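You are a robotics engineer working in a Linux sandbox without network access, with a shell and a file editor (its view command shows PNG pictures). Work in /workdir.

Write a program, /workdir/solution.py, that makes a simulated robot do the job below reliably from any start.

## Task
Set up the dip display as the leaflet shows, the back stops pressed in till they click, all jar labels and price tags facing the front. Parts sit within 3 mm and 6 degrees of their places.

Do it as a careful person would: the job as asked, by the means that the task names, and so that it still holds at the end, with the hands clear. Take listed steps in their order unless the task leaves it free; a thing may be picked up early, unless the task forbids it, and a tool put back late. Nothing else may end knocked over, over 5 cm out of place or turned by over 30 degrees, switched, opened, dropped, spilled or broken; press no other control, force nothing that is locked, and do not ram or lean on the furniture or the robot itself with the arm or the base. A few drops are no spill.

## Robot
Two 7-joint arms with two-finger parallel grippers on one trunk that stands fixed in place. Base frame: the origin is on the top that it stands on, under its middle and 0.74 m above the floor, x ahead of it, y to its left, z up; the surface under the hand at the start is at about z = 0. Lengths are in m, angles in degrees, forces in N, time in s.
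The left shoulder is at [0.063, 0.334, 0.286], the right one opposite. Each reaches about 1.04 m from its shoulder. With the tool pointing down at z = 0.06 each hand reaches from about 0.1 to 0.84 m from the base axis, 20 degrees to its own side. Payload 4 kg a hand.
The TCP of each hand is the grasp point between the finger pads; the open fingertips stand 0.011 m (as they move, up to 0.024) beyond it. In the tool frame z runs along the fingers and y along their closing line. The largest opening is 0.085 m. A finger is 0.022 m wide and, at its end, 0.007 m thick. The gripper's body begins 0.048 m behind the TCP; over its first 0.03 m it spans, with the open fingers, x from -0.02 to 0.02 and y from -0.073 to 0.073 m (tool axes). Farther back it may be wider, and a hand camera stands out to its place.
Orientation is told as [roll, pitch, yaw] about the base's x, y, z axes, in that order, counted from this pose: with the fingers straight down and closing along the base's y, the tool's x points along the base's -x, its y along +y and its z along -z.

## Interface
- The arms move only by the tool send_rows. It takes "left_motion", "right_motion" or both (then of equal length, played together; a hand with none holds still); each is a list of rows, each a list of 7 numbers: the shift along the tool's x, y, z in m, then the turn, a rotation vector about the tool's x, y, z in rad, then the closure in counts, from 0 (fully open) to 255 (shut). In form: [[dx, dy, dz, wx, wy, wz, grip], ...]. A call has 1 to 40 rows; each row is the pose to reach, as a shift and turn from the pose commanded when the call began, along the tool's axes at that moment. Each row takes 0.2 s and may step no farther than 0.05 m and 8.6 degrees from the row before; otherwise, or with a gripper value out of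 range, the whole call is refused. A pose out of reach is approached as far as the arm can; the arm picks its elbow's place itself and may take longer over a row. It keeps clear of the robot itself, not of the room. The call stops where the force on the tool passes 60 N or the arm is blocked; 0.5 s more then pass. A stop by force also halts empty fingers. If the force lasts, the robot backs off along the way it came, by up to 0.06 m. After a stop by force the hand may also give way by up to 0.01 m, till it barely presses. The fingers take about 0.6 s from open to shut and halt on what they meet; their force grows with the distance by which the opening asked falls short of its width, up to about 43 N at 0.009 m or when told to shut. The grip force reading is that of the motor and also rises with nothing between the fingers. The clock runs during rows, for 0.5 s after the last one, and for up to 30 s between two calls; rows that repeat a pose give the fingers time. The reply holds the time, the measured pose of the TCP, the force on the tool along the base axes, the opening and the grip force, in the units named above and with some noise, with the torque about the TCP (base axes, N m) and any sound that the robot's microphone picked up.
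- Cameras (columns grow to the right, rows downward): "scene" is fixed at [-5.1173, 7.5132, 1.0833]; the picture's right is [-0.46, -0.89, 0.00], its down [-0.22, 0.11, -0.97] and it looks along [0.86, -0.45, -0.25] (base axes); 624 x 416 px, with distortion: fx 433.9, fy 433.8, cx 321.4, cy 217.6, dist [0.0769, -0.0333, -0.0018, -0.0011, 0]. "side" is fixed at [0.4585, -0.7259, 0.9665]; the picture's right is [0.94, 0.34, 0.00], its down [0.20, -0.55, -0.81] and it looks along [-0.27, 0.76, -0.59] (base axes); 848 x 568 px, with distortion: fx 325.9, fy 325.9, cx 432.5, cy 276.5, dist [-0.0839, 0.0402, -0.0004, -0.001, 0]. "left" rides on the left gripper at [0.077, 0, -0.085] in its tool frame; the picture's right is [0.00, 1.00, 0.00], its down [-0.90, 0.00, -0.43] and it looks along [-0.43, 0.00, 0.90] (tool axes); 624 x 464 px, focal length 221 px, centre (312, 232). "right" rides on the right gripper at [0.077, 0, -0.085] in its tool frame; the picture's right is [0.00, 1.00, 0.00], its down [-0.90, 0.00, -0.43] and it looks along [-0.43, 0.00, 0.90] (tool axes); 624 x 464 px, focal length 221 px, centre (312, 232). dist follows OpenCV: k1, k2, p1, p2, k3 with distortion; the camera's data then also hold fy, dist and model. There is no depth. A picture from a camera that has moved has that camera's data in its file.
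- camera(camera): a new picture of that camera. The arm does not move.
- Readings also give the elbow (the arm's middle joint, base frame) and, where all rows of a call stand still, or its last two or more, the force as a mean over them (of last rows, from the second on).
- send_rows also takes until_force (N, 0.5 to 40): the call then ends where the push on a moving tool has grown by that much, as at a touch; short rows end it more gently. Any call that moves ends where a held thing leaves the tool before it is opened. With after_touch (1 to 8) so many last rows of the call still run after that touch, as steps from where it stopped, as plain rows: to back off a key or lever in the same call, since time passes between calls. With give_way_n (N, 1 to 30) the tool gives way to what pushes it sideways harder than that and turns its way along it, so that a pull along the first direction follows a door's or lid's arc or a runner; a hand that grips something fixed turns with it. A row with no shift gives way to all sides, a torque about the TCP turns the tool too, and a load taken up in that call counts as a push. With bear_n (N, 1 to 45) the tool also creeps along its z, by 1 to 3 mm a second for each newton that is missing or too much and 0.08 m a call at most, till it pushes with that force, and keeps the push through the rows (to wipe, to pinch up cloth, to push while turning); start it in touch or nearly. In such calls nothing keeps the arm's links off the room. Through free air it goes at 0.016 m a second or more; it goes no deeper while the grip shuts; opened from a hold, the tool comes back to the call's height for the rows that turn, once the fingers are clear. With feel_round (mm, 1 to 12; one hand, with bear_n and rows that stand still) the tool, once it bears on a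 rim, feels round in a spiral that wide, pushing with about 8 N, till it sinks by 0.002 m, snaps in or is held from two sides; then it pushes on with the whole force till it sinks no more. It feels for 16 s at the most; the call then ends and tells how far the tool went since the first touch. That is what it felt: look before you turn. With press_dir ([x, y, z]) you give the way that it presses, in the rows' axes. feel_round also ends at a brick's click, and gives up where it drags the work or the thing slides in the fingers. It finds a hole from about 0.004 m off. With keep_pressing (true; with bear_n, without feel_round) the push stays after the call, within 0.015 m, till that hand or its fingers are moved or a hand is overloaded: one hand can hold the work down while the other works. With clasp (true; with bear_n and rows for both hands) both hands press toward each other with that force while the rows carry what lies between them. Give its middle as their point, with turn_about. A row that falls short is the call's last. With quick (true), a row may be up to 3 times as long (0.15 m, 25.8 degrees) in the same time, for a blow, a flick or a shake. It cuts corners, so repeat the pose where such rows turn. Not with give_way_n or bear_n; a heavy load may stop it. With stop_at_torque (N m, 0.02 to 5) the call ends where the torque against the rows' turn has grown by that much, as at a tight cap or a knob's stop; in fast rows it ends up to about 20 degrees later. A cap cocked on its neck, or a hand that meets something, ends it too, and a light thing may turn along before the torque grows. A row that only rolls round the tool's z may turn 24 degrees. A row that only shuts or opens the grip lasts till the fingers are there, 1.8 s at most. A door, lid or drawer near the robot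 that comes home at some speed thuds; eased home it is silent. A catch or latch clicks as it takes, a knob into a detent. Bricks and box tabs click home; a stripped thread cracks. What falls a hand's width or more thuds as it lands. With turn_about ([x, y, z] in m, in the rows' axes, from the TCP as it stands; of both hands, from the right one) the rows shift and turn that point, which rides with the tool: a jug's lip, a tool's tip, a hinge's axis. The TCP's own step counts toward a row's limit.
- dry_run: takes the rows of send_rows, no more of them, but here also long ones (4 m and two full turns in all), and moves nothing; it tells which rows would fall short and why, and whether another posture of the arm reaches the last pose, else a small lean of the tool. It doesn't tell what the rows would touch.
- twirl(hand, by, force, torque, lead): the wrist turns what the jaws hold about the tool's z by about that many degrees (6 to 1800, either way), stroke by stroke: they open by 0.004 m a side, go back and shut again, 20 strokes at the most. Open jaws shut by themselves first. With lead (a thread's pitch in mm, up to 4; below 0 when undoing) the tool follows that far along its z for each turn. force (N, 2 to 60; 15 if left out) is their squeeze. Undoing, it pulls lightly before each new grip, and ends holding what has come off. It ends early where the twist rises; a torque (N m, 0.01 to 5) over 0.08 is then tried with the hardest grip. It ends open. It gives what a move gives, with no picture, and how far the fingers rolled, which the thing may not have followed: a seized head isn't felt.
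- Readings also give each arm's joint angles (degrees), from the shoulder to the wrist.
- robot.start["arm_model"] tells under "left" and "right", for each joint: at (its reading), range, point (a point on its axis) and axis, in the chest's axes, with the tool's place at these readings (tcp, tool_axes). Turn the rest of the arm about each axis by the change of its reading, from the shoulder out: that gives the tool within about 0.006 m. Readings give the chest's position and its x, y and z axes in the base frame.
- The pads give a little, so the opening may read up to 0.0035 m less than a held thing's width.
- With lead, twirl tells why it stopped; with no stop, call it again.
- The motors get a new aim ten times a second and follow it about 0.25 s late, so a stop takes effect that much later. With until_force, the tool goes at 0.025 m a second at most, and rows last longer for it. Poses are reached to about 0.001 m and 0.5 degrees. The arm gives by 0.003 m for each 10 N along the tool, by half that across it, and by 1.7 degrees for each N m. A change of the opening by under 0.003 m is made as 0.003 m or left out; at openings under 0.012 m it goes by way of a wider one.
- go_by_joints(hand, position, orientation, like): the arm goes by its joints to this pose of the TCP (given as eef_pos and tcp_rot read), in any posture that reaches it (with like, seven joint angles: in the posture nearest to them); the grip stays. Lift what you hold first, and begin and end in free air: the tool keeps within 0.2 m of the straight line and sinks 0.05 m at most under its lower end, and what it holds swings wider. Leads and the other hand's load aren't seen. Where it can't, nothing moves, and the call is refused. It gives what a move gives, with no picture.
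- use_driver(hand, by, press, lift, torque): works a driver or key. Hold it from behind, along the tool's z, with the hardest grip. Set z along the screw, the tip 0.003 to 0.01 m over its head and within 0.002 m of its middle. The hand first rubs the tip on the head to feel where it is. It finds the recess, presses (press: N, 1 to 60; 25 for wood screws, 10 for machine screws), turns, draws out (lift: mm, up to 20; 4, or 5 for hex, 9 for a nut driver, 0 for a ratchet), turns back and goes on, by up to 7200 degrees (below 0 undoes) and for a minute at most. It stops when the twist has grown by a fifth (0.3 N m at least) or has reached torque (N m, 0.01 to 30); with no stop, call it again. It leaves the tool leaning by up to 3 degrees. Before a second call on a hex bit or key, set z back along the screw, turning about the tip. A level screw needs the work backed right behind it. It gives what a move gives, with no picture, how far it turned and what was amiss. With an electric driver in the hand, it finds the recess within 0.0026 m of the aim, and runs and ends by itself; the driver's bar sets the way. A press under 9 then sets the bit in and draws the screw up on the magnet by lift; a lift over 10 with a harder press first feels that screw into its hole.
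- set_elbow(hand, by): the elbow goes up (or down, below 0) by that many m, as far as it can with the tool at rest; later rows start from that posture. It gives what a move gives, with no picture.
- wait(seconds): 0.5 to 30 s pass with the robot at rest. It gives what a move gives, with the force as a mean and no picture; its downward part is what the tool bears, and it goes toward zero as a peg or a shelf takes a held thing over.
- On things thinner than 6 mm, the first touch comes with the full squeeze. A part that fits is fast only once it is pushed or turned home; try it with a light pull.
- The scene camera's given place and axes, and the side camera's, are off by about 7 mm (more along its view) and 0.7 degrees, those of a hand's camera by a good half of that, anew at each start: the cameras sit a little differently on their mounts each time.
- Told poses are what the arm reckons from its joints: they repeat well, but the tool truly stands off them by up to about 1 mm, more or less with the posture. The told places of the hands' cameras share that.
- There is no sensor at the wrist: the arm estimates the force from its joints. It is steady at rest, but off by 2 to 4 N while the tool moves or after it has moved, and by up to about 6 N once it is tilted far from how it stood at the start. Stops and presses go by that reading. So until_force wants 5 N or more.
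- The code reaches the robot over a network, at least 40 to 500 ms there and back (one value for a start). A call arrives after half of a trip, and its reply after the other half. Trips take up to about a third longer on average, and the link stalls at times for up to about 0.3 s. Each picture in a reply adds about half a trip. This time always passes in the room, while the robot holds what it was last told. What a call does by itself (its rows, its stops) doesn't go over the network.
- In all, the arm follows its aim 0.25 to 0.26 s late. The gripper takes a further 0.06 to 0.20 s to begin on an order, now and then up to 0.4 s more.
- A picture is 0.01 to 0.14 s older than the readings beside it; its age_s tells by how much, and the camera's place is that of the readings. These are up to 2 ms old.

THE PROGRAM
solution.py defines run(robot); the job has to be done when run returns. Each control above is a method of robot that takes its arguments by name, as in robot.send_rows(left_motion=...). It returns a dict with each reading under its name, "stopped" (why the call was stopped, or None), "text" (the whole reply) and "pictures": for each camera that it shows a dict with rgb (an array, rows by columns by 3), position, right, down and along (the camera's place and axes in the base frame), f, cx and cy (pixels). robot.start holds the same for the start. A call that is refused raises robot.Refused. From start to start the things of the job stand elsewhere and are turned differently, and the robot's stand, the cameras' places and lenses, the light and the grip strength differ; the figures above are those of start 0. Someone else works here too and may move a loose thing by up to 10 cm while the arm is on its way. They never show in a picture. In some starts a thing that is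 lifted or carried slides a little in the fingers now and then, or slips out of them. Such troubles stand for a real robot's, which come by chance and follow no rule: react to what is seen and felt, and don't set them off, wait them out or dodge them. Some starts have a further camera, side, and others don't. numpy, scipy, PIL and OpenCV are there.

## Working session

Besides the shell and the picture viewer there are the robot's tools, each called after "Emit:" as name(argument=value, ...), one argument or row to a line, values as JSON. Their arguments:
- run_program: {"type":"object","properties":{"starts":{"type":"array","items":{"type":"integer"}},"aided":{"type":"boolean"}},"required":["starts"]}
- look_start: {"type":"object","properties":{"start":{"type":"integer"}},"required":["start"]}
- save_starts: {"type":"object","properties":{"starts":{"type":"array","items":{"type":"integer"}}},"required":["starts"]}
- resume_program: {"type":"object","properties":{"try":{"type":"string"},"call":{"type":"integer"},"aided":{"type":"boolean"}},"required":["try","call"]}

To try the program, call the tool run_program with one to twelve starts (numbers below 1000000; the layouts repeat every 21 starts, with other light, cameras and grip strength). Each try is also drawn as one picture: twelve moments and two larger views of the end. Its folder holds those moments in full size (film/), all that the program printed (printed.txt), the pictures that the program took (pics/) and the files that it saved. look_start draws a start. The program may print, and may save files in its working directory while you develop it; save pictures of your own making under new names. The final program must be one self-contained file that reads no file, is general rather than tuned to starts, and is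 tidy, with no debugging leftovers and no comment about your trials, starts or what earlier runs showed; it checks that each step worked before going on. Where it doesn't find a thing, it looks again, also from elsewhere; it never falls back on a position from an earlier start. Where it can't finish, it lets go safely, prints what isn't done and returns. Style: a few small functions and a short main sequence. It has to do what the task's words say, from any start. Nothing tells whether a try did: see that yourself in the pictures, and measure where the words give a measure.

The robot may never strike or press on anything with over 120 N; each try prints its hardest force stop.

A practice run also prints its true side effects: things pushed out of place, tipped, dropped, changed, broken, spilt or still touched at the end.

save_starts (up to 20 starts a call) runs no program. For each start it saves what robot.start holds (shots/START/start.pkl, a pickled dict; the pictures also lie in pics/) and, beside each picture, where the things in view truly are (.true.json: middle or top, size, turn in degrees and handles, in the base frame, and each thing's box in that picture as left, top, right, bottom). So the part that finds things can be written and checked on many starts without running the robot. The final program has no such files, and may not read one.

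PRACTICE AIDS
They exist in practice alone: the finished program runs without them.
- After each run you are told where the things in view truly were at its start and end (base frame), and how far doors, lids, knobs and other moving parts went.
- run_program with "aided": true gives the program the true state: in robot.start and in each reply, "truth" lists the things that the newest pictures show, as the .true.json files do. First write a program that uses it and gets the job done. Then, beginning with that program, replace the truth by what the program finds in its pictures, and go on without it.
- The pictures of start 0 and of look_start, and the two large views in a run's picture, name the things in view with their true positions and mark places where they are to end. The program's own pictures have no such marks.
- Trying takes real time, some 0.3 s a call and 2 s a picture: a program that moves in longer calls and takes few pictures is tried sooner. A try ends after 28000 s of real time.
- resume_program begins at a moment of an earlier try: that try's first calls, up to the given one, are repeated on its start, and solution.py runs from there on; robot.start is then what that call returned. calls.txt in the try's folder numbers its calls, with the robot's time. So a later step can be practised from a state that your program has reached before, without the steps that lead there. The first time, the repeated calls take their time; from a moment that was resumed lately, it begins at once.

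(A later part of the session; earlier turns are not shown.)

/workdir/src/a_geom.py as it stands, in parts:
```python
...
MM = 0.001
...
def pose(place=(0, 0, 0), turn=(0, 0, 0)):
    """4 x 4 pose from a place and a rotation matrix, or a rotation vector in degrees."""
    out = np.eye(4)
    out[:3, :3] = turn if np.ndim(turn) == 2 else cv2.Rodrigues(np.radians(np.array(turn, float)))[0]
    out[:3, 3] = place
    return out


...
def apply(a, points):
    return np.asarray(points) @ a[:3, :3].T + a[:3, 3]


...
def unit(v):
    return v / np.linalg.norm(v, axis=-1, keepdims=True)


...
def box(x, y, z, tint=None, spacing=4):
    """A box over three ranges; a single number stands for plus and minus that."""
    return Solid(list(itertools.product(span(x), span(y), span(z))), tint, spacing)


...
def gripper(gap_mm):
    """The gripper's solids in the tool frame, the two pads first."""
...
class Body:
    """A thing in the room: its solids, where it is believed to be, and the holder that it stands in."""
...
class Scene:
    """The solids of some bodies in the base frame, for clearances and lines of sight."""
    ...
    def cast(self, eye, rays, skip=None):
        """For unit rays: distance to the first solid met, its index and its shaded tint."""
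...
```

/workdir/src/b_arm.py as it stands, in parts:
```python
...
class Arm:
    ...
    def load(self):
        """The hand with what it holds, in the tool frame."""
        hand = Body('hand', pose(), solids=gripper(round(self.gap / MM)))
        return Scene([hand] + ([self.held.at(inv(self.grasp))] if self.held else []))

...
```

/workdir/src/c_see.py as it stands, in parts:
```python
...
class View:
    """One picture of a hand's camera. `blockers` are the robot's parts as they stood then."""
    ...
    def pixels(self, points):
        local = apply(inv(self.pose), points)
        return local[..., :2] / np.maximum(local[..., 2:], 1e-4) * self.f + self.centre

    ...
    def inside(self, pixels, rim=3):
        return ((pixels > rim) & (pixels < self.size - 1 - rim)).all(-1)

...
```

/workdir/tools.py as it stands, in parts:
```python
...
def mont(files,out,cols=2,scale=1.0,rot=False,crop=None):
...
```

```bash
cd /workdir && cut -c1-330 runs/010_start23/log.txt; echo; tail -22 runs/010_start21/log.txt | cut -c1-500
```

```text
> survey #0 t=0 
      #1 dry right right hand would fall short: row 14, 15, 16, 17, 18, 19, 20, 21 (row 14: joint 6, 7 at its end (1 is at the shoulder); short by 0.022 m and 156.0 degrees; another posture of the arm reaches the last pose)
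      #2 dry right right hand would fall short: row 14, 15, 16, 17, 18, 19, 20, 21 (row 14: joint 6, 7 at its end (1 is at the shoulder); short by 0.018 m and 147.0 degrees; another posture of the arm reaches the last pose)
      #3 dry right right hand would fall short: row 14, 15, 16, 17, 18, 19, 20, 21 (row 14: joint 6, 7 at its end (1 is at the shoulder); short by 0.027 m and 164.0 degrees; another posture of the arm reaches the last pose)
 > swing #3 t=0 right [ 183.  -668.2  340. ]/-70.0
      #4 t=9 go_by_joints right  [ 183.  -668.1  340.3] F [0.0, 0.0, 0.2] gap 0.0851  
 look #10 left (sweep) 
 look #13 left (sweep) 
 look #16 left (sweep) 
 look #21 right (sweep) 
 look #24 right (sweep) 
 look #27 right (sweep) 
  = fit [] [base@[284. 200.   0.]/0] [table@[0. 0. 0.]/0 backdrop@[240.   0.   0.]/0] [0.0080001  0.0080001  0.0000001  0.0000001  0.0000001  0.06981327] [7 4 2 2] -> [0.906 961] (0.1s)
 = locate [    ] [base@[0. 0. 0.]/0] range(-48, 49, 6) -> [0.888 [base@[283.  203.7   0. ]/0]] (1.8s)
 look #30 right (peek) 
      #31 t=46 set_elbow right 0.030199432500430223 [287.3 207.  224.7] F [0.5, -0.7, 0.1] gap 0.0851  
 look #35 right (peek) 
      #36 t=56 set_elbow right 0.04534352945513487 [277.9 201.5 224.4] F [-0.7, 0.6, 0.3] gap 0.0851  
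      #37 dry right right hand would fall short: row 15, 16, 17, 18, 19, 20, 21, 22 (row 15: joint 6, 7 at its end (1 is at the shoulder); short by 0.001 m and 84.0 degrees; another posture of the arm reaches the last pose)
      #38 dry right right hand would fall short: row 15, 16, 17, 18, 19, 20, 21, 22 (row 15: joint 6, 7 at its end (1 is at the shoulder); short by 0.002 m and 75.0 degrees; another posture of the arm reaches the last pose)
      #39 dry right right hand would fall short: row 15, 16, 17, 18, 19, 20, 21, 22 (row 15: joint 7 at its end (1 is at the shoulder); short by 0.002 m and 97.0 degrees; another posture of the arm reaches the last pose)
 > swing #39 t=56 right [285.9 198.7 224.1]/-60.0
      #41 t=71 go_by_joints right  [285.7 198.3 300. ] F [0.2, -0.8, -0.3] gap 0.0851  
 look #43 right (peek) 
 look #47 right (peek) 
      #48 t=82 set_elbow right 0.025606463910579524 [279.6 209.3 224.9] F [-0.6, 0.1, 0.0] gap 0.0851  
 look #51 right (peek) 
 = calibrate right [    ] base@[283.  203.7   0. ]/0 [table@[0. 0. 0.]/0] -> [0.881 4757] (0.6s)
 look #57 left (peek) 
 look #61 left (peek) 
 look #64 left (peek) 
 look #67 left (peek) 
 look #70 left (peek) 
 = calibrate left [    ] base@[289.6 200.4   0. ]/-1 [table@[0. 0. 0.]/0] -> [0.905 4697] (0.6s)
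  = fit [  ] [rack@[340. 448.   0.]/-12 divider@[325.  377.6   8. ]/-12 divider@[332.5 412.8   8. ]/-12 divider@[340. 448.   8.]/-12 divider@[347.5 483.2   8. ]/-12] [table@[0. 0. 0.]/0 backdrop@[283.  203.7   0. ]/0 base@[289.5 200.    0. ]/-0] [0.0080001  0.0080001  0.0000001  0.0000001  0.0000001  0.06981327] [7 4 2 2] -> [0.
 = locate [    ] [rack@[0. 0. 0.]/0 divider@[  0. -72.   8.]/0 divider@[  0. -36.   8.]/0 divider@[0. 0. 8.]/0 divider@[ 0. 36.  8.]/0] range(-48, 49, 6) -> [0.844 [rack@[340.  448.3   0. ]/-10 divider@[327.2 377.4   8. ]/-10 divider@[333.6 412.9   8. ]/-10 divider@[340.  448.3   8. ]/-10 divider@[346.4 483.7   8. ]/-10]] (3.2s)
  = fit [  ] [board@[ 176. -124.    0.]/-24 stop@[238.  -58.6   6. ]/-24 stop@[ 207.5 -127.1    6. ]/-24 stop@[ 177.  -195.6    6. ]/-24 flag@[ 156.6 -241.3    5. ]/66] [table@[0. 0. 0.]/0 backdrop@[283.  203.7   0. ]/0 base@[289.5 200.    0. ]/-0 rack@[340.  448.3   0. ]/-10 divider@[327.2 377.4   8. ]/-10] [0.0080001  0.008000
 = locate [    ] [board@[0. 0. 0.]/0 stop@[30. 85.  6.]/0 stop@[30. 10.  6.]/0 stop@[ 30. -65.   6.]/0 flag@[  30. -115.    5.]/90] range(-48, 49, 6) -> [0.781 [board@[ 179.4 -124.7    0. ]/-22 stop@[238.9 -57.    6. ]/-22 stop@[ 211.  -126.6    6. ]/-22 stop@[ 183.1 -196.2    6. ]/-22 flag@[ 164.5 -242.7    5. ]/68]] (4.9s)
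  = fit [  ] [red jar@[332. -96.   0.]/0] [table@[0. 0. 0.]/0 backdrop@[283.  203.7   0. ]/0 base@[289.5 200.    0. ]/-0 rack@[340.  448.3   0. ]/-10 divider@[327.2 377.4   8. ]/-10] [0.0080001  0.0080001  0.0000001  0.0000001  0.0000001  0.06981327] [7 4 2 2] -> [0.514 220] (0.1s)
  = fit [  ] [red jar@[ 432. -224.    0.]/0] [table@[0. 0. 0.]/0 backdrop@[283.  203.7   0. ]/0 base@[289.5 200.    0. ]/-0 rack@[340.  448.3   0. ]/-10 divider@[327.2 377.4   8. ]/-10] [0.0080001  0.0080001  0.0000001  0.0000001  0.0000001  0.06981327] [7 4 2 2] -> [0.618 228] (0.1s)
  = fit [  ] [red jar@[504. 644.   0.]/0] [table@[0. 0. 0.]/0 backdrop@[283.  203.7   0. ]/0 base@[289.5 200.    0. ]/-0 rack@[340.  448.3   0. ]/-10 divider@[327.2 377.4   8. ]/-10] [0.0080001  0.0080001  0.0000001  0.0000001  0.0000001  0.06981327] [7 4 2 2] -> [0.0308 130] (0.1s)
  = fit [  ] [red jar@[408.  32.   0.]/0] [table@[0. 0. 0.]/0 backdrop@[283.  203.7   0. ]/0 base@[289.5 200.    0. ]/-0 rack@[340.  448.3   0. ]/-10 divider@[327.2 377.4   8. ]/-10] [0.0080001  0.0080001  0.0000001  0.0000001  0.0000001  0.06981327] [7 4 2 2] -> [0.196 219] (0.1s)
 = locate [    ] [red jar@[0. 0. 0.]/0] [0] -> [0.569 [red jar@[ 434.  -224.3   -0. ]/4]] (1.4s)
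  = fit [  ] [yellow jar@[428.   8.   0.]/0] [table@[0. 0. 0.]/0 backdrop@[283.  203.7   0. ]/0 base@[289.5 200.    0. ]/-0 rack@[340.  448.3   0. ]/-10 divider@[327.2 377.4   8. ]/-10] [0.0080001  0.0080001  0.0000001  0.0000001  0.0000001  0.06981327] [7 4 2 2] -> [0.708 154] (0.1s)
  = fit [  ] [yellow jar@[ 340. -216.    0.]/0] [table@[0. 0. 0.]/0 backdrop@[283.  203.7   0. ]/0 base@[289.5 200.    0. ]/-0 rack@[340.  448.3   0. ]/-10 divider@[327.2 377.4   8. ]/-10] [0.0080001  0.0080001  0.0000001  0.0000001  0.0000001  0.06981327] [7 4 2 2] -> [0.692 169] (0.1s)
  = fit [  ] [yellow jar@[ 432. -224.    0.]/0] [table@[0. 0. 0.]/0 backdrop@[283.  203.7   0. ]/0 base@[289.5 200.    0. ]/-0 rack@[340.  448.3   0. ]/-10 divider@[327.2 377.4   8. ]/-10] [0.0080001  0.0080001  0.0000001  0.0000001  0.0000001  0.06981327] [7 4 2 2] -> [0.597 181] (0.1s)
  = fit [  ] [yellow jar@[332. -96.   0.]/0] [table@[0. 0. 0.]/0 backdrop@[283.  203.7   0. ]/0 base@[289.5 200.    0. ]/-0 rack@[340.  448.3   0. ]/-10 divider@[327.2 377.4   8. ]/-10] [0.0080001  0.0080001  0.0000001  0.0000001  0.0000001  0.06981327] [7 4 2 2] -> [0.536 181] (0.1s)
 = locate [    ] [yellow jar@[0. 0. 0.]/0] [0] -> [0.626 [yellow jar@[428.6   7.2  -0. ]/0]] (1.4s)
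  = fit [  ] [green jar@[332.  -8.   0.]/0] [table@[0. 0. 0.]/0 backdrop@[283.  203.7   0. ]/0 base@[289.5 200.    0. ]/-0 rack@[340.  448.3   0. ]/-10 divider@[327.2 377.4   8. ]/-10] [0.0080001  0.0080001  0.0000001  0.0000001  0.0000001  0.06981327] [7 4 2 2] -> [0.801 211] (0.1s)
 = locate [    ] [green jar@[0. 0. 0.]/0] [0] -> [0.732 [green jar@[333.2  -9.7  -0. ]/0]] (0.9s)
  = fit [  ] [red jar@[332. -96.   0.]/0] [table@[0. 0. 0.]/0 backdrop@[283.  203.7   0. ]/0 base@[289.5 200.    0. ]/-0 rack@[340.  448.3   0. ]/-10 divider@[327.2 377.4   8. ]/-10] [0.0080001  0.0080001  0.0000001  0.0000001  0.0000001  0.06981327] [7 4 2 2] -> [0.514 220] (0.1s)
  = fit [  ] [red jar@[ 432. -224.    0.]/0] [table@[0. 0. 0.]/0 backdrop@[283.  203.7   0. ]/0 base@[289.5 200.    0. ]/-0 rack@[340.  448.3   0. ]/-10 divider@[327.2 377.4   8. ]/-10] [0.0080001  0.0080001  0.0000001  0.0000001  0.0000001  0.06981327] [7 4 2 2] -> [0.629 151] (0.1s)
  = fit [  ] [red jar@[504. 644.   0.]/0] [table@[0. 0. 0.]/0 backdrop@[283.  203.7   0. ]/0 base@[289.5 200.    0. ]/-0 rack@[340.  448.3   0. ]/-10 divider@[327.2 377.4   8. ]/-10] [0.0080001  0.0080001  0.0000001  0.0000001  0.0000001  0.06981327] [7 4 2 2] -> [0.0308 130] (0.1s)
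  = fit [  ] [red jar@[408.  32.   0.]/0] [table@[0. 0. 0.]/0 backdrop@[283.  203.7   0. ]/0 base@[289.5 200.    0. ]/-0 rack@[340.  448.3   0. ]/-10 divider@[327.2 377.4   8. ]/-10] [0.0080001  0.0080001  0.0000001  0.0000001  0.0000001  0.06981327] [7 4 2 2] -> [0.214 220] (0.1s)
 = locate [    ] [red jar@[0. 0. 0.]/0] [0] -> [0.556 [red jar@[ 431.7 -222.9   -0. ]/0]] (1.4s)
  = fit [  ] [yellow jar@[428.   8.   0.]/0] [table@[0. 0. 0.]/0 backdrop@[283.  203.7   0. ]/0 base@[289.5 200.    0. ]/-0 rack@[340.  448.3   0. ]/-10 divider@[327.2 377.4   8. ]/-10] [0.0080001  0.0080001  0.0000001  0.0000001  0.0000001  0.06981327] [7 4 2 2] -> [0.737 152] (0.1s)
 = locate [    ] [yellow jar@[0. 0. 0.]/0] [0] -> [0.651 [yellow jar@[428.4   7.2  -0. ]/2]] (0.9s)
  = fit [  ] [green jar@[332.  -8.   0.]/0] [table@[0. 0. 0.]/0 backdrop@[283.  203.7   0. ]/0 base@[289.5 200.    0. ]/-0 rack@[340.  448.3   0. ]/-10 divider@[327.2 377.4   8. ]/-10] [0.0080001  0.0080001  0.0000001  0.0000001  0.0000001  0.06981327] [7 4 2 2] -> [0.806 216] (0.1s)
 = locate [    ] [green jar@[0. 0. 0.]/0] [0] -> [0.737 [green jar@[332.5  -9.2  -0. ]/-0]] (0.9s)
> install #70 t=121 divider None [  0. 102.   8.]/0.0
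 = next_move [divider@[327.2 377.4   8. ]/-10 divider@[333.6 412.9   8. ]/-10 divider@[340.  448.3   8. ]/-10 divider@[346.4 483.7   8. ]/-10] [289.8 302.    8. ]/-0.2 -> [0.935 divider@[340.  448.3   8. ]/-10 left grasp(w4 [ 3.  0. 46.] lean10) [289.8 302.    8. ]/-0.2] (0.5s)
 > pick #70 t=121 left divider@[340.  448.3   8. ]/-10 grasp(w4 [ 3.  0. 46.] lean10)
      #71 dry left left hand would fall short: row 28, 29, 30, 31 (row 28: joint 6, 7 at its end (1 is at the shoulder); short by 0.005 m and 117.0 degrees; another posture of the arm reaches the last pose)
      #72 dry left left hand would fall short: row 28, 29, 30, 31 (row 28: joint 6, 7 at its end (1 is at the shoulder); short by 0.006 m and 114.0 degrees; another posture of the arm reaches the last pose)
      #73 dry left left hand would fall short: row 28, 29, 30, 31 (row 28: joint 6, 7 at its end (1 is at the shoulder); short by 0.006 m and 119.0 degrees; another posture of the arm reaches the last pose)
  > swing #73 t=121 left [350.2 446.4  98.7]/-10.2
      #74 t=144 go_by_joints left  [349.9 446.8 299.9] F [0.5, 2.6, -1.2] gap 0.0851  
  look #77 left (pick) divider true-est [ 1.  -0.3 -0. ] yaw -89.8 tilt 0
   = fit [] [rack@[340.  448.3   0. ]/-10 divider@[327.2 377.4   8. ]/-10 divider@[333.6 412.9   8. ]/-10 divider@[340.  448.3   8. ]/-10 divider@[346.4 483.7   8. ]/-10] [table@[0. 0. 0.]/0 backdrop@[283.  203.7   0. ]/0 base@[289.5 200.    0. ]/-0 board@[ 179.4 -124.7    0. ]/-22 stop@[238.9 -57.    6. ]/-22] [0.0020001  0.002
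  = align divider@[340.  448.3   8. ]/-10 -> [ 0.9 -0.8  0.1]/0.1 (0.1s)
      #79 t=152 send_rows left 10 [343.3 447.6  54.7] F [0.8, -0.8, -0.4] gap 0.0155  
  look #84 left (pick) divider* true-est [ 0.8 -0.1 -0. ] yaw -89.9 tilt 0
 > put #85 t=158 left grasp(w4 [ 3.  0. 46.] lean10) [289.8 302.    8. ]/-0.2
  look #90 left (put) divider* true-est [-0.4  0.3  0.3] yaw 89.9 tilt 0
   = fit [] [base@[289.5 200.    0. ]/-0] [table@[0. 0. 0.]/0 backdrop@[283.  203.7   0. ]/0 rack@[340.2 448.1   0. ]/-10 divider@[327.5 377.2   8.1]/-10 divider@[333.9 412.7   8. ]/-10] [0.0020001  0.0020001  0.0006001  0.00261809 0.00261809 0.0122174 ] [7 4 2 2] -> [0.966 532] (0.1s)
  = align base@[289.5 200.    0. ]/-0 -> [-0.2  0.4 -0.8]/-0.0 (0.1s)
      #97 t=171 send_rows left 15 [292.1 301.8  54.4] F [0.1, 3.1, 1.5] gap 0.0041 stopped in row 6 (left hand): the force on the tool changed by as much as was asked; the commanded pose now lies on the row's line, as far along as th 
  look #100 left (put) divider true-est [ 0.4 -0.1 -1. ] yaw -89.8 tilt 0
> install #100 t=174 divider None [ 0. 34.  8.]/0.0
 = next_move [divider@[327.5 377.2   8.1]/-10 divider@[333.9 412.7   8. ]/-10 divider@[346.5 483.5   8. ]/-10] [289.5 234.2   8.7]/-0.2 -> [0.665 divider@[346.5 483.5   8. ]/-10 left grasp(w4 [ 3.  0. 46.] lean10) [289.5 234.2   8.7]/-0.2] (0.4s)
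 > pick #100 t=174 left divider@[346.5 483.5   8. ]/-10 grasp(w4 [ 3.  0. 46.] lean10)
  look #105 left (pick) divider true-est [0.5 0.4 0. ] yaw -89.9 tilt 0
   = fit [] [rack@[340.2 448.1   0. ]/-10 divider@[327.5 377.2   8.1]/-10 divider@[333.9 412.7   8. ]/-10 divider@[346.5 483.5   8. ]/-10 fence@[352.9 519.    5.9]/80] [table@[0. 0. 0.]/0 backdrop@[283.  203.7   0. ]/0 base@[289.4 200.2   0.6]/-0 divider@[289.7 302.2   9. ]/-0 board@[ 179.4 -124.7    0. ]/-22] [0.0020001  0.0020
  = align divider@[346.5 483.5   8. ]/-10 -> [-0.3  0.2 -0.6]/-0.0 (0.1s)
      #107 t=183 send_rows left 10 [349.3 483.   54.5] F [0.9, 0.2, 0.7] gap 0.0159  
  look #112 left (pick) divider* true-est [ 0.5 -0.5 -0.3] yaw -89.8 tilt 0
 > put #113 t=189 left grasp(w4 [ 3.  0. 46.] lean10) [289.5 234.2   8.7]/-0.2
  look #118 left (put) divider* true-est [ 1.1  0.2 -1.1] yaw -89.7 tilt 0
   = fit [] [base@[289.4 200.2   0.6]/-0 divider@[289.7 302.2   9. ]/-0] [table@[0. 0. 0.]/0 backdrop@[283.  203.7   0. ]/0 rack@[340.2 448.1   0.2]/-10 divider@[327.4 377.2   8.2]/-10 divider@[333.8 412.6   8.2]/-10] [0.0020001  0.0020001  0.0006001  0.00261809 0.00261809 0.0122174 ] [7 4 2 2] -> [0.921 481] (0.1s)
  = align base@[289.4 200.2   0.6]/-0 -> [-0.3  0.1  0.9]/-0.1 (0.1s)
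      #125 t=203 send_rows left 15 [291.7 234.   56.1] F [0.2, 2.7, 2.3] gap 0.0041 stopped in row 6 (left hand): the force on the tool changed by as much as was asked; the commanded pose now lies on the row's line, as far along as th 
  look #128 left (put) divider true-est [ 0.5  0.1 -0.2] yaw -89.7 tilt 0
> install #128 t=206 divider None [  0. -34.   8.]/0.0
 = next_move [divider@[327.4 377.2   8.2]/-10 divider@[333.8 412.6   8.2]/-10] [289.2 165.9   8.2]/-0.3 -> [0.371 divider@[333.8 412.6   8.2]/-10 left grasp(w4 [ 3.  0. 46.] lean10) [289.2 165.9   8.2]/-0.3] (0.3s)
 > pick #128 t=206 left divider@[333.8 412.6   8.2]/-10 grasp(w4 [ 3.  0. 46.] lean10)
  look #133 left (pick) divider true-est [ 1.2  0.4 -0.2] yaw -89.8 tilt 0
   = fit [] [rack@[340.2 448.1   0.2]/-10 divider@[327.4 377.2   8.2]/-10 divider@[333.8 412.6   8.2]/-10 fence@[352.9 518.9   6.3]/80] [table@[0. 0. 0.]/0 backdrop@[283.  203.7   0. ]/0 base@[289.3 199.9   0.2]/-0 divider@[289.9 301.9   8.3]/-0 divider@[289.5 233.9   8.2]/-0] [0.0020001  0.0020001  0.0006001  0.00261809 0.00261
  = align divider@[333.8 412.6   8.2]/-10 -> [0.3 0.3 1. ]/-0.0 (0.1s)
      #135 t=216 send_rows left 10 [336.2 413.   54.8] F [-0.6, -0.5, 1.7] gap 0.0159  
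  look #140 left (pick) divider* true-est [ 0.9  0.1 -0.2] yaw -89.8 tilt 0
 > put #141 t=223 left grasp(w4 [ 3.  0. 46.] lean10) [289.2 165.9   8.2]/-0.3
  look #146 left (put) divider* true-est [ 0.3 -0.1  0.5] yaw -89.7 tilt 0
   = fit [] [base@[289.3 199.9   0.2]/-0 divider@[289.9 301.9   8.3]/-0 divider@[289.5 233.9   8.2]/-0] [table@[0. 0. 0.]/0 backdrop@[283.  203.7   0. ]/0 rack@[340.5 448.3   0.1]/-10 divider@[327.8 377.4   8.2]/-10 divider@[289.8 166.2  32.5]/-0] [0.0020001  0.0020001  0.0006001  0.00261809 0.00261809 0.0122174 ] [7 4 2 2] -> [
  = align base@[289.3 199.9   0.2]/-0 -> [ 0.4 -0.1 -0.1]/0.0 (0.1s)
      #153 t=237 send_rows left 15 [292.1 166.1  53.9] F [-0.1, 1.3, 3.1] gap 0.0041 stopped in row 6 (left hand): the force on the tool changed by as much as was asked; the commanded pose now lies on the row's line, as far along as th 
  look #156 left (put) divider true-est [ 0.6  0.1 -0.3] yaw -89.7 tilt 0
> install #156 t=240 divider None [   0. -102.    8.]/0.0
 = next_move [divider@[327.8 377.4   8.2]/-10] [289.1  97.9   8.2]/-0.3 -> [0.388 divider@[327.8 377.4   8.2]/-10 left grasp(w4 [ 3.  0. 46.] lean10) [289.1  97.9   8.2]/-0.3] (0.1s)
 > pick #156 t=240 left divider@[327.8 377.4   8.2]/-10 grasp(w4 [ 3.  0. 46.] lean10)
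  look #161 left (pick) divider true-est [ 0.3 -0.5 -0.2] yaw -89.8 tilt 0
   = fit [] [rack@[340.5 448.3   0.1]/-10 divider@[327.8 377.4   8.2]/-10 fence@[353.2 519.1   5.9]/80] [table@[0. 0. 0.]/0 backdrop@[283.  203.7   0. ]/0 base@[289.6 200.    0.3]/-0 divider@[289.4 165.9   8.3]/-0 divider@[290.  301.9   8.4]/-0] [0.0020001  0.0020001  0.0006001  0.00261809 0.00261809 0.0122174 ] [7 4 2 2] -> [0.
  = align divider@[327.8 377.4   8.2]/-10 -> [ 0.3 -1.   4. ]/0.0 (0.1s)
      #163 t=248 send_rows left 10 [330.7 376.2  56. ] F [0.4, 1.4, 1.2] gap 0.0159  
  look #168 left (pick) divider* true-est [ 0.1  1.2 -1.4] yaw -89.8 tilt 0
 > put #169 t=255 left grasp(w4 [ 3.  0. 46.] lean10) [289.1  97.9   8.2]/-0.3
  look #174 left (put) divider* true-est [ 0.   0.1 -1.7] yaw -89.7 tilt 0
   = fit [] [base@[289.6 200.    0.3]/-0 divider@[289.4 165.9   8.3]/-0 divider@[290.  301.9   8.4]/-0 divider@[289.7 233.9   8.3]/-0] [table@[0. 0. 0.]/0 backdrop@[283.  203.7   0. ]/0 rack@[340.6 447.4   0.7]/-10 divider@[290.   98.8  32.7]/-0 fence@[353.3 518.3   6. ]/80] [0.0020001  0.0020001  0.0006001  0.00261809 0.0026180
  = align base@[289.6 200.    0.3]/-0 -> [ 0.1 -0.1 -0.1]/-0.1 (0.1s)
      #181 t=269 send_rows left 15 [292.   97.9  56.4] F [0.2, 0.4, 0.6] gap 0.0041 stopped in row 6 (left hand): the force on the tool changed by as much as was asked; the commanded pose now lies on the row's line, as far along as th 
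  look #184 left (put) divider true-est [ 0.7  0.4 -0.4] yaw -89.7 tilt 0
> install #184 t=272 stop None [47. 68. 10.]/0.0
 = next_move [stop@[238.9 -57.    6. ]/-22 stop@[ 211.  -126.6    6. ]/-22 stop@[ 183.1 -196.2    6. ]/-22] [337.2 267.3  10.4]/-0.3 -> [0.15 stop@[238.9 -57.    6. ]/-22 right grasp(w12 [ 1.  0. 51.] lean0) [337.2 267.3  10.4]/-0.3] (0.7s)
 > pick #184 t=272 right stop@[238.9 -57.    6. ]/-22 grasp(w12 [ 1.  0. 51.] lean0)
  look #193 right (pick) stop true-est [ 0.1  0.  -0. ] yaw 0.8 tilt 0
   = fit [] [board@[ 179.4 -124.7    0. ]/-22 stop@[238.9 -57.    6. ]/-22 stop@[ 211.  -126.6    6. ]/-22 stop@[ 183.1 -196.2    6. ]/-22 flag@[ 164.5 -242.7    5. ]/68] [table@[0. 0. 0.]/0 backdrop@[283.  203.7   0. ]/0 base@[289.9 199.6   0.3]/-0 rack@[340.6 447.4   0.7]/-10 divider@[289.3  97.6   8.4]/-0] [0.0020001  0.00200
  = align stop@[238.9 -57.    6. ]/-22 -> [-1.3  0.2  2. ]/0.1 (0.1s)
      #195 t=293 send_rows right 10 [238.8 -56.9  55. ] F [-0.8, -1.6, 1.9] gap 0.0226  
  look #200 right (pick) stop* true-est [ 0.9 -0.3  1.9] yaw -0.2 tilt 0
 > put #201 t=300 right grasp(w12 [ 1.  0. 51.] lean0) [337.2 267.3  10.4]/-0.3
  look #206 right (put) stop* true-est [ 0.1 -0.3  0.8] yaw 0.2 tilt 1
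   = fit [] [base@[289.9 199.6   0.3]/-0 divider@[289.3  97.6   8.4]/-0 divider@[289.7 165.6   8.3]/-0 divider@[290.4 301.6   8.3]/-0 divider@[290.1 233.6   8.3]/-0] [table@[0. 0. 0.]/0 backdrop@[283.  203.7   0. ]/0 rack@[340.6 447.4   0.7]/-10 fence@[353.3 518.3   6. ]/80 board@[ 178.2 -124.3   -1.3]/-22] [0.0020001  0.0020001
  = align base@[289.9 199.6   0.3]/-0 -> [-1.8  2.7  0.6]/-0.3 (0.1s)
      #210 t=311 send_rows right 15 [338.  268.6  58.4] F [-2.6, -2.3, 7.1] gap 0.0118  
      #211 t=313 send_rows right 40 [338.  268.7  58.2] F [-6.8, -12.9, 31.1] gap 0.0118  
 !! put: Trouble the right hand did not get through: out of reach
!! install: Trouble the right hand did not get through: out of reach
Not done: the right hand did not get through: out of reach
END t=317 cpu=25 calls=214

   = fit [] [rack@[279.2 379.7  -0. ]/6 divider@[287.  308.1   8. ]/6 divider@[283.1 343.9   8. ]/6 divider@[279.2 379.7   8. ]/6 divider@[275.2 415.5   8. ]/6] [table@[0. 0. 0.]/0 backdrop@[291.8 100.9  -0. ]/0 base@[290.6  99.5   0. ]/-0 board@[ 195.2 -182.1    0. ]/7 stop@[213.8 -93.9   6. ]/7] [0.0020001  0.0020001  0.0006001  0.00261809 0.00261809 0.0122174 ] [7 4 2 2] -> [0.941 732] (0.1s)
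  = align divider@[287.  308.1   8. ]/6 -> [-3.5  2.5  0. ]/-0.5 (0.1s)
      #90 t=169 send_rows right 10 [285.7 307.9  55.2] F [-1.0, -1.0, 0.0] gap 0.0158  
  look #95 right (pick) divider* true-est [-1.3 -0.1 -0.2] yaw -89.7 tilt 0
 > put #96 t=176 right grasp(w4 [ 0.  0. 47.] lean0) [291.  201.5   8. ]/-0.2
  look #101 right (put) divider* true-est [-0.8 -0.1  0.4] yaw -89.6 tilt 1
   = fit [] [base@[290.6  99.5   0. ]/-0] [table@[0. 0. 0.]/0 backdrop@[291.8 100.9  -0. ]/0 rack@[279.2 379.6   0. ]/6 divider@[290.7 201.2  33.6]/-0 divider@[282.7 343.8   8.1]/6] [0.0020001  0.0020001  0.0006001  0.00261809 0.00261809 0.0122174 ] [7 4 2 2] -> [0.913 598] (0.1s)
  = align base@[290.6  99.5   0. ]/-0 -> [-1.7  2.1 -0.8]/-0.4 (0.1s)
      #108 t=189 send_rows right 15 [291.3 202.2  54.6] F [-1.6, -2.7, 10.1] gap 0.004  
  look #111 right (put) divider true-est [-0.5  0.3 -0. ] yaw -89.4 tilt 0
> install #111 t=193 divider None [ 0. 34.  8.]/0.0
 = next_move [divider@[282.7 343.8   8.1]/6 divider@[279.2 379.6   8. ]/6 divider@[275.6 415.4   7.9]/6] [289.9 133.8   7.9]/-0.6 -> [0.357 divider@[282.7 343.8   8.1]/6 right grasp(w4 [-3.  0. 46.] lean10) [289.9 133.8   7.9]/179.4] (0.4s)
 > pick #111 t=193 right divider@[282.7 343.8   8.1]/6 grasp(w4 [-3.  0. 46.] lean10)
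      #112 dry right right hand would fall short: row 28, 29, 30 (row 28: joint 7 at its end (1 is at the shoulder); short by 0.001 m and 48.0 degrees; another posture of the arm reaches the last pose)
      #113 dry right right hand would fall short: row 28, 29, 30 (row 28: joint 7 at its end (1 is at the shoulder); short by 0.002 m and 47.0 degrees; another posture of the arm reaches the last pose)
      #114 dry right right hand would fall short: row 28, 29, 30 (row 28: joint 7 at its end (1 is at the shoulder); short by 0.001 m and 48.0 degrees; another posture of the arm reaches the last pose)
  > swing #114 t=193 right [272.1 343.   98.8]/-174.2
  !! swing: Trouble the right hand finds no way
 !! pick: Trouble the right hand finds no way
!! install: Trouble the right hand finds no way
Not done: the right hand finds no way
END t=197 cpu=22 calls=115
```

```bash
cd /workdir && awk '/^--- 208 /,0' runs/010_start23/texts.txt | grep -v '^left\|^chest\|truth' | cut -c1-700; awk '/^--- 97 /,/^--- 99 /' runs/010_start23/texts.txt | grep -v '^right\|^chest\|truth' | cut -c1-900
```

```text
--- 208 send_rows [('right_motion', 1)]
t: 308.1
right_eef_pos: [0.338, 0.2681, 0.0802]
right_tcp_rot: [0.0, -0.2, 179.3]
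right_ft_force: [0.1, 0.7, -0.3]
right_torque: [-0.12, -0.03, 0.03]
right_finger_gap: 0.0118
right_grip_force: 41.1
right_joint angles: [63.3, 60.2, -4.4, 49.7, 3.9, 70.3, -67.4]
right_elbow: [0.229, -0.007, 0.4959]
right joints allow a turn about the tool's z of: [120.0, -260.0]
--- 209 send_rows [('right_motion', 1)]
t: 309.1
right_eef_pos: [0.3381, 0.2681, 0.0803]
right_tcp_rot: [0.0, -0.2, 179.3]
right_ft_force: [0.0, 0.4, -0.4]
right_torque: [-0.07, -0.05, 0.03]
right_finger_gap: 0.0118
right_grip_force: 40.7
right_joint angles: [63.3, 60.2, -4.4, 49.7, 3.9, 70.3, -67.4]
right_elbow: [0.229, -0.007, 0.4959]
right joints allow a turn about the tool's z of: [120.0, -260.0]
--- 210 send_rows [('right_motion', 6), ('until_force', 15)]
t: 311.1
right_eef_pos: [0.338, 0.2686, 0.0584]
right_tcp_rot: [-0.1, -0.5, 179.4]
right_ft_force: [-2.6, -2.3, 7.1]
right_torque: [-0.14, 0.23, 0.1]
right_finger_gap: 0.0118
right_grip_force: 40.8
right_joint angles: [63.1, 61.7, -4.5, 50.6, 3.7, 68.0, -67.2]
right_elbow: [0.232, -0.0022, 0.4859]
right joints allow a turn about the tool's z of: [120.0, -260.0]
--- 211 send_rows [('right_motion', 4), ('until_force', 40)]
t: 312.7
right_eef_pos: [0.338, 0.2687, 0.0582]
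right_tcp_rot: [0.0, -0.4, 179.8]
right_ft_force: [-6.8, -12.9, 31.1]
right_torque: [-0.45, 0.46, 0.12]
right_finger_gap: 0.0118
right_grip_force: 40.5
right_joint angles: [63.2, 61.7, -4.4, 50.5, 3.8, 68.0, -66.9]
right_elbow: [0.232, -0.0022, 0.4859]
right joints allow a turn about the tool's z of: [130.0, -260.0]
--- 212 send_rows [('right_motion', 1)]
t: 313.7
right_eef_pos: [0.338, 0.2687, 0.0581]
right_tcp_rot: [0.0, -0.4, 179.8]
right_ft_force: [-6.8, -12.9, 31.0]
right_torque: [-0.45, 0.45, 0.13]
right_finger_gap: 0.0118
right_grip_force: 40.9
right_joint angles: [63.2, 61.7, -4.4, 50.6, 3.8, 68.0, -66.9]
right_elbow: [0.232, -0.0022, 0.4859]
right joints allow a turn about the tool's z of: [120.0, -260.0]
--- 213 send_rows [('right_motion', 2)]
t: 315.6
right_eef_pos: [0.3382, 0.2685, 0.0579]
right_tcp_rot: [-0.1, -0.4, 179.8]
right_ft_force: [0.0, -0.4, 1.1]
right_mean force: [-0.21, -0.5, 1.31]
right_torque: [0.03, 0.07, -0.07]
right_finger_gap: 0.0215
right_grip_force: 0.1
right_joint angles: [63.1, 61.7, -4.4, 50.6, 3.7, 67.9, -66.9]
right_elbow: [0.232, -0.0022, 0.4859]
right joints allow a turn about the tool's z of: [120.0, -260.0]
--- 214 send_rows [('right_motion', 3)]
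t: 317.0
right_eef_pos: [0.3379, 0.2675, 0.0824]
right_tcp_rot: [-0.1, 0.2, 179.8]
right_ft_force: [0.6, 0.1, -0.3]
right_torque: [0.04, 0.12, -0.12]
right_finger_gap: 0.0215
right_grip_force: 0.0
right_joint angles: [63.5, 59.7, -4.1, 50.4, 3.9, 69.9, -67.1]
right_elbow: [0.2272, -0.008, 0.499]
right joints allow a turn about the tool's z of: [120.0, -260.0]
--- 97 send_rows [('left_motion', 6), ('until_force', 15)]
t: 171.2
left_eef_pos: [0.2921, 0.3018, 0.0544]
left_tcp_rot: [-0.3, -9.8, 179.8]
left_ft_force: [0.1, 3.1, 1.5]
left_torque: [-0.39, -0.08, 0.06]
left_finger_gap: 0.0041
left_grip_force: 36.8
left_joint angles: [3.5, 27.5, -2.9, 135.3, 1.4, 27.1, -7.3]
left_elbow: [0.254, 0.3241, 0.659]
left joints allow a turn about the tool's z of: [280.0, -270.0]
stopped in row 6 (left hand): the force on the tool changed by as much as was asked; the commanded pose now lies on the row's line, as far along as the tool got
--- 98 send_rows [('left_motion', 2)]
t: 172.6
left_eef_pos: [0.2921, 0.3018, 0.0544]
left_tcp_rot: [-0.3, -9.8, 179.8]
left_ft_force: [0.0, 3.0, 1.7]
left_mean force: [-0.01, 2.98, 1.84]
left_torque: [-0.39, -0.07, 0.05]
left_finger_gap: 0.0159
left_grip_force: 0.0
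left_joint angles: [3.5, 27.5, -2.9, 135.3, 1.4, 27.1, -7.3]
left_elbow: [0.254, 0.3241, 0.659]
left joints allow a turn about the tool's z of: [280.0, -270.0]
--- 99 send_rows [('left_motion', 3)]
```

View /workdir/runs/010_start23/film.png

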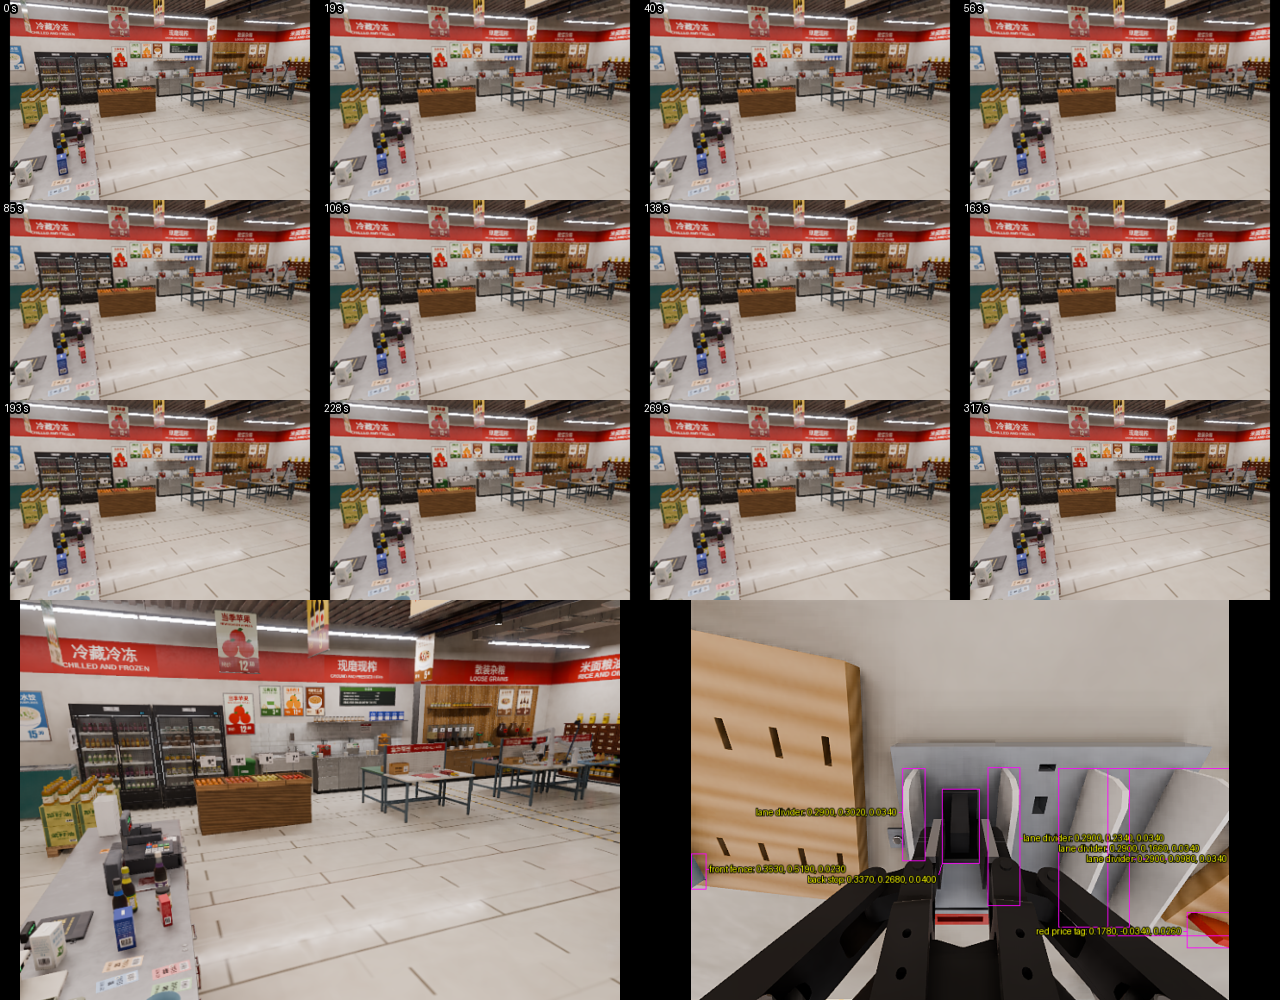

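```bash
cd /workdir && grep -hv '^left_\|^right_\|^chest\|^t:\|^---\|joints allow\|would fall' runs/010_start23/texts.txt | cut -c1-160 | sort | uniq -c | sort -rn | head -20; cat runs/010_start23/printed.txt; ls runs/010_start23 runs/010_start23/film; cat start0/pics/000_right.json | head -c 1500; ls start0 start0/pics pics
```

```text
     35 taken
     28 every row is in reach
      4 stopped in row 6 (left hand): the force on the tool changed by as much as was asked; the commanded pose now lies on the row's line, as far along as the tool got
Not done: the right hand did not get through: out of reach
END t=317 cpu=25 calls=214

runs/010_start23:
calls.txt
film
film.png
log.txt
looks.pkl
pics
printed.txt
solution.py
texts.txt

runs/010_start23/film:
00_0s.png
01_19s.png
02_40s.png
03_56s.png
04_85s.png
05_106s.png
06_138s.png
07_163s.png
08_193s.png
09_228s.png
10_269s.png
11_317s.png
{"position": [0.2997, -0.0041, 0.411], "right": [-0.0002, 1.0, -0.001], "down": [0.9025, 0.0006, 0.4308], "along": [0.4308, -0.0008, -0.9025], "f": 220.6, "cx": 312.0, "cy": 232.0, "age_s": 0.034}pics:

start0:
pics

start0/pics:
000_left.json
000_left.png
000_right.json
000_right.png
000_scene.json
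000_scene.png
000_side.json
000_side.png
```

View /workdir/start0/pics/000_right.png

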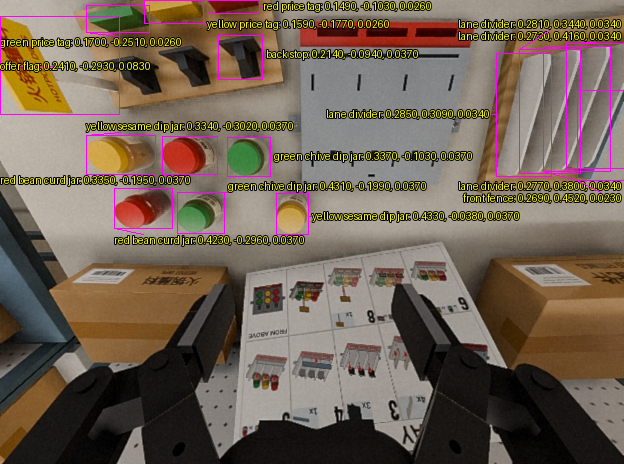

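```bash
cd /workdir && cat > solution.py <<'E'
import numpy as np
def run(robot):
    def say(tag,r): print(tag,r['right_eef_pos'],r['right_ft_force'],r['right_torque'],r['right_finger_gap'],[l for l in r['text'].split('\n') if not l.startswith(('left','right','chest','t:'))])
    def go(dz,dx=0,dy=0,g=255,**k): return robot.send_rows(right_motion=[[dx,dy,dz,0,0,0,g]],**k)
    say('a',go(0.012))
    for i in range(12): say(i,go(0.001))
    for i in range(12):
        r=go(0.003); say('p%d'%i,r)
        if r['stopped'] or r['right_ft_force'][2]>50: break
    print([k for k in r])
E
```

```text
(no output)
```

Emit:
resume_program(
  try="010_start23",
  call=209,
)

```text
start 23: the program ran to its end; ended at 334 s after 25 calls; force stops 0; side effects: dips stop0 is still touched; picture: runs/011_start23/film.png
truly, at the start (base frame, m): lane divider middle [0.347, 0.484, 0.034], turned -100.0 degrees; lane divider middle [0.341, 0.448, 0.034], turned -100.0 degrees; lane divider middle [0.335, 0.413, 0.034], turned -100.0 degrees; lane divider middle [0.328, 0.377, 0.034], turned -100.0 degrees; front fence middle [0.353, 0.519, 0.023], turned -10.0 degrees; red price tag middle [0.178, -0.034, 0.026], turned -111.0 degrees; red bean curd jar middle [0.335, -0.095, 0.037], turned -130.0 degrees; red bean curd jar middle [0.432, -0.223, 0.037], turned -30.0 degrees; yellow price tag middle [0.151, -0.104, 0.026], turned -111.0 degrees; yellow sesame dip jar middle [0.339, -0.218, 0.037], turned -75.0 degrees; yellow sesame dip jar middle [0.43, 0.008, 0.037], turned -107.0 degrees; green price tag middle [0.124, -0.173, 0.026], turned -111.0 degrees; green chive dip jar middle [0.335, -0.01, 0.037], turned -35.0 degrees; green chive dip jar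 middle [0.485, -0.085, 0.037], turned -147.0 degrees; offer flag middle [0.166, -0.245, 0.083], turned -21.0 degrees; back stop middle [0.239, -0.057, 0.037], turned -111.0 degrees
truly, at the end (base frame, m): lane divider middle [0.29, 0.234, 0.034], turned -90.0 degrees; lane divider middle [0.29, 0.302, 0.034], turned -90.0 degrees; lane divider middle [0.29, 0.166, 0.034], turned -90.0 degrees; lane divider middle [0.29, 0.098, 0.034], turned -90.0 degrees; front fence middle [0.353, 0.519, 0.023], turned -10.0 degrees; red price tag middle [0.178, -0.034, 0.026], turned -111.0 degrees; red bean curd jar middle [0.335, -0.095, 0.037], turned -130.0 degrees; red bean curd jar middle [0.432, -0.223, 0.037], turned -30.0 degrees; yellow price tag middle [0.151, -0.104, 0.026], turned -111.0 degrees; yellow sesame dip jar middle [0.339, -0.218, 0.037], turned -75.0 degrees; yellow sesame dip jar middle [0.43, 0.008, 0.037], turned -107.0 degrees; green price tag middle [0.124, -0.173, 0.026], turned -111.0 degrees; green chive dip jar middle [0.335, -0.01, 0.037], turned -35.0 degrees; green chive dip jar middle [0.485, -0.085, 0.037], turned -147.0 degrees; offer flag middle [0.166, -0.245, 0.083], turned -21.0 degrees; back stop middle [0.337, 0.268, 0.039], turned -90.0 degrees
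a [0.338, 0.2681, 0.0689] [0.1, 0.5, 0.0] [-0.23, -0.04, -0.01] 0.0118 []
0 [0.3381, 0.2683, 0.0675] [-0.2, -0.1, 0.3] [-0.18, -0.07, 0.01] 0.0118 []
1 [0.338, 0.2682, 0.0662] [-0.3, -0.2, 0.7] [-0.21, -0.04, -0.01] 0.0118 []
2 [0.338, 0.2681, 0.066] [-0.6, -0.2, 0.7] [-0.19, -0.05, 0.0] 0.0118 []
3 [0.3378, 0.2682, 0.0649] [-0.4, -0.1, 1.2] [-0.19, -0.03, 0.09] 0.0118 []
4 [0.3377, 0.2681, 0.0638] [-0.5, -0.3, 1.3] [-0.14, -0.09, 0.09] 0.0118 []
5 [0.3379, 0.2681, 0.0625] [-0.1, -0.5, 1.1] [-0.09, -0.11, 0.07] 0.0118 []
6 [0.3378, 0.2682, 0.0614] [0.0, -0.3, 0.8] [-0.12, -0.02, 0.07] 0.0118 []
7 [0.3379, 0.268, 0.0602] [-0.1, 0.0, 1.0] [-0.17, -0.08, 0.04] 0.0118 []
8 [0.3379, 0.2683, 0.0593] [-0.1, 0.0, 1.2] [-0.21, -0.09, 0.03] 0.0118 []
9 [0.3378, 0.2682, 0.0592] [0.1, 0.0, 1.3] [-0.22, -0.06, 0.04] 0.0118 []
10 [0.3376, 0.2683, 0.0587] [0.3, -0.4, 3.0] [-0.21, 0.05, 0.03] 0.0118 []
11 [0.3377, 0.2685, 0.0587] [0.1, -1.2, 5.3] [-0.18, 0.07, 0.06] 0.0118 []
p0 [0.3377, 0.2685, 0.0586] [-0.7, -2.9, 9.5] [-0.26, 0.12, 0.06] 0.0118 []
p1 [0.3378, 0.2685, 0.0585] [-1.3, -4.8, 13.9] [-0.34, 0.21, 0.09] 0.0118 []
p2 [0.3378, 0.2685, 0.0585] [-2.4, -6.8, 18.0] [-0.39, 0.22, 0.11] 0.0118 []
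p3 [0.3379, 0.2685, 0.0584] [-3.2, -8.4, 22.1] [-0.5, 0.27, 0.12] 0.0118 []
p4 [0.3379, 0.2686, 0.0584] [-3.9, -10.5, 26.4] [-0.5, 0.31, 0.13] 0.0118 []
p5 [0.3379, 0.2686, 0.0584] [-4.7, -12.4, 30.6] [-0.57, 0.33, 0.15] 0.0118 []
p6 [0.3379, 0.2686, 0.0583] [-5.2, -13.7, 33.7] [-0.59, 0.35, 0.18] 0.0118 []
p7 [0.3379, 0.2687, 0.0583] [-6.0, -15.4, 38.1] [-0.7, 0.37, 0.2] 0.0118 []
p8 [0.3382, 0.269, 0.058] [-6.7, -17.1, 42.1] [-0.78, 0.39, 0.21] 0.0118 []
p9 [0.338, 0.2682, 0.0571] [-8.3, -20.1, 45.5] [-0.73, 0.27, 0.18] 0.0118 ['heard: snap']
p10 [0.338, 0.2682, 0.0569] [-9.1, -20.8, 49.8] [-0.82, 0.17, 0.09] 0.0118 []
p11 [0.3392, 0.2685, 0.0506] [-7.6, -19.3, 42.9] [-0.49, 0.09, 0.02] 0.0118 []
['stopped', 'text', 't', 'left_eef_pos', 'left_tcp_rot', 'left_ft_force', 'left_torque', 'left_finger_gap', 'left_grip_force', 'left_joint angles', 'left_elbow', 'right_eef_pos', 'right_tcp_rot', 'right_ft_force', 'right_torque', 'right_finger_gap', 'right_grip_force', 'right_joint angles', 'right_elbow', "right joints allow a turn about the tool's z of", 'chest position', 'chest axes', 'pictures']
```

```bash
cd /workdir && cat >> dev.py <<'E'
def looks(run):
    run=run if run.startswith('runs') else glob.glob(f'/workdir/runs/{run}*')[0]; out={}; f=open(run+'/looks.pkl','rb')
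    while True:
        try: d=pickle.load(f); d['run']=run; out[d['n']]=d
        except Exception: return out
def restore(d):
    "-> view, things, held"
    rgb=cv2.imread(glob.glob('%s/pics/%03d_%s.png'%(d['run'],d['n'],d['arm']))[0])[...,::-1]; T=d['told']
    pic=dict(rgb=rgb,position=T[:3,3],right=T[:3,0],down=T[:3,1],along=T[:3,2],f=d['f'],cx=d['centre'][0]+.5,cy=d['centre'][1]+.5)
    gaps=iter((d['gap'],d['other_gap']))
    B=[Body(k,p,solids=gripper(round(next(gaps)/MM)) if k=='hand' else None) for k,p in d['blockers']]
    v=View(pic,types.SimpleNamespace(mount=d['mount'],gain=d['gain'],pose=d['pose'],name=d['arm']),B)
    W=[Body(k,p,c) for k,c,p,_,_ in d['things']]
    for b,(_,_,_,h,s) in zip(W,d['things']): b.holder=None if h is None else W[h]; b.seated=s
    return v,W,(None if d['held'] is None else W[d['held']])
def wire(v,bodies,W,scale=3,gamma=0.55,box=None):
    sc=Scene(W+v.blockers); im=np.clip((v.rgb[...,::-1].clip(0,255)/255)**gamma*270,0,255).astype('u1'); im=cv2.resize(im,None,fx=scale,fy=scale,interpolation=cv2.INTER_CUBIC)
    eye=v.pose[:3,3]
    for i,(s,b) in enumerate(zip(sc.solids,sc.owners)):
        if b not in bodies: continue
        P=apply(b.pose,s.points); front=(sc.planes[i][:,:3]@eye+sc.planes[i][:,3]>0)[s.faces]
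        n=sc.planes[i][:,:3][s.faces]; sharp=(n[:,0]*n[:,1]).sum(1)<0.9
        P=P[front.any(1)&(sharp|~front.all(1))]
        if not len(P): continue
        d,_,_=sc.cast(eye,unit(P-eye),np.full(len(P),i)); P=P[d>np.linalg.norm(P-eye,axis=1)-0.001]
        for u in v.pixels(P):
            if v.inside(u,0): cv2.circle(im,tuple((((u+0.5)*scale-0.5)*16).round().astype(int)),18,(255,0,255),-1,cv2.LINE_AA,4)
    return im if box is None else im[box[1]*scale:box[3]*scale,box[0]*scale:box[2]*scale]
E
cat > t13.py <<'E'
from dev import *
L=looks('010_start23'); O=[]
v,W,h=restore(L[193]); G=[b for b in W if b.kind in('board','stop','tag','flag')]
O.append(wire(v,G,W,4,box=(190,130,460,400)))
v,W,h=restore(L[206]); O.append(wire(v,W[1:],W,4,box=(190,130,460,400)))
mont(O,'m1.png',2,0.9,rot=True)
E
OMP_NUM_THREADS=1 python t13.py
```

```text
Traceback (most recent call last):
  File "/workdir/t13.py", line 3, in <module>
    v,W,h=restore(L[193]); G=[b for b in W if b.kind in('board','stop','tag','flag')]
          ~~~~~~~^^^^^^^^
  File "/workdir/dev.py", line 82, in restore
    rgb=cv2.imread(glob.glob('%s/pics/%03d_%s.png'%(d['run'],d['n'],d['arm']))[0])[...,::-1]; T=d['told']
                   ~~~~~~~~~~~~~~~~~~~~~~~~~~~~~~~~~~~~~~~~~~~~~~~~~~~~~~~~~~~^^^
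IndexError: list index out of range
```

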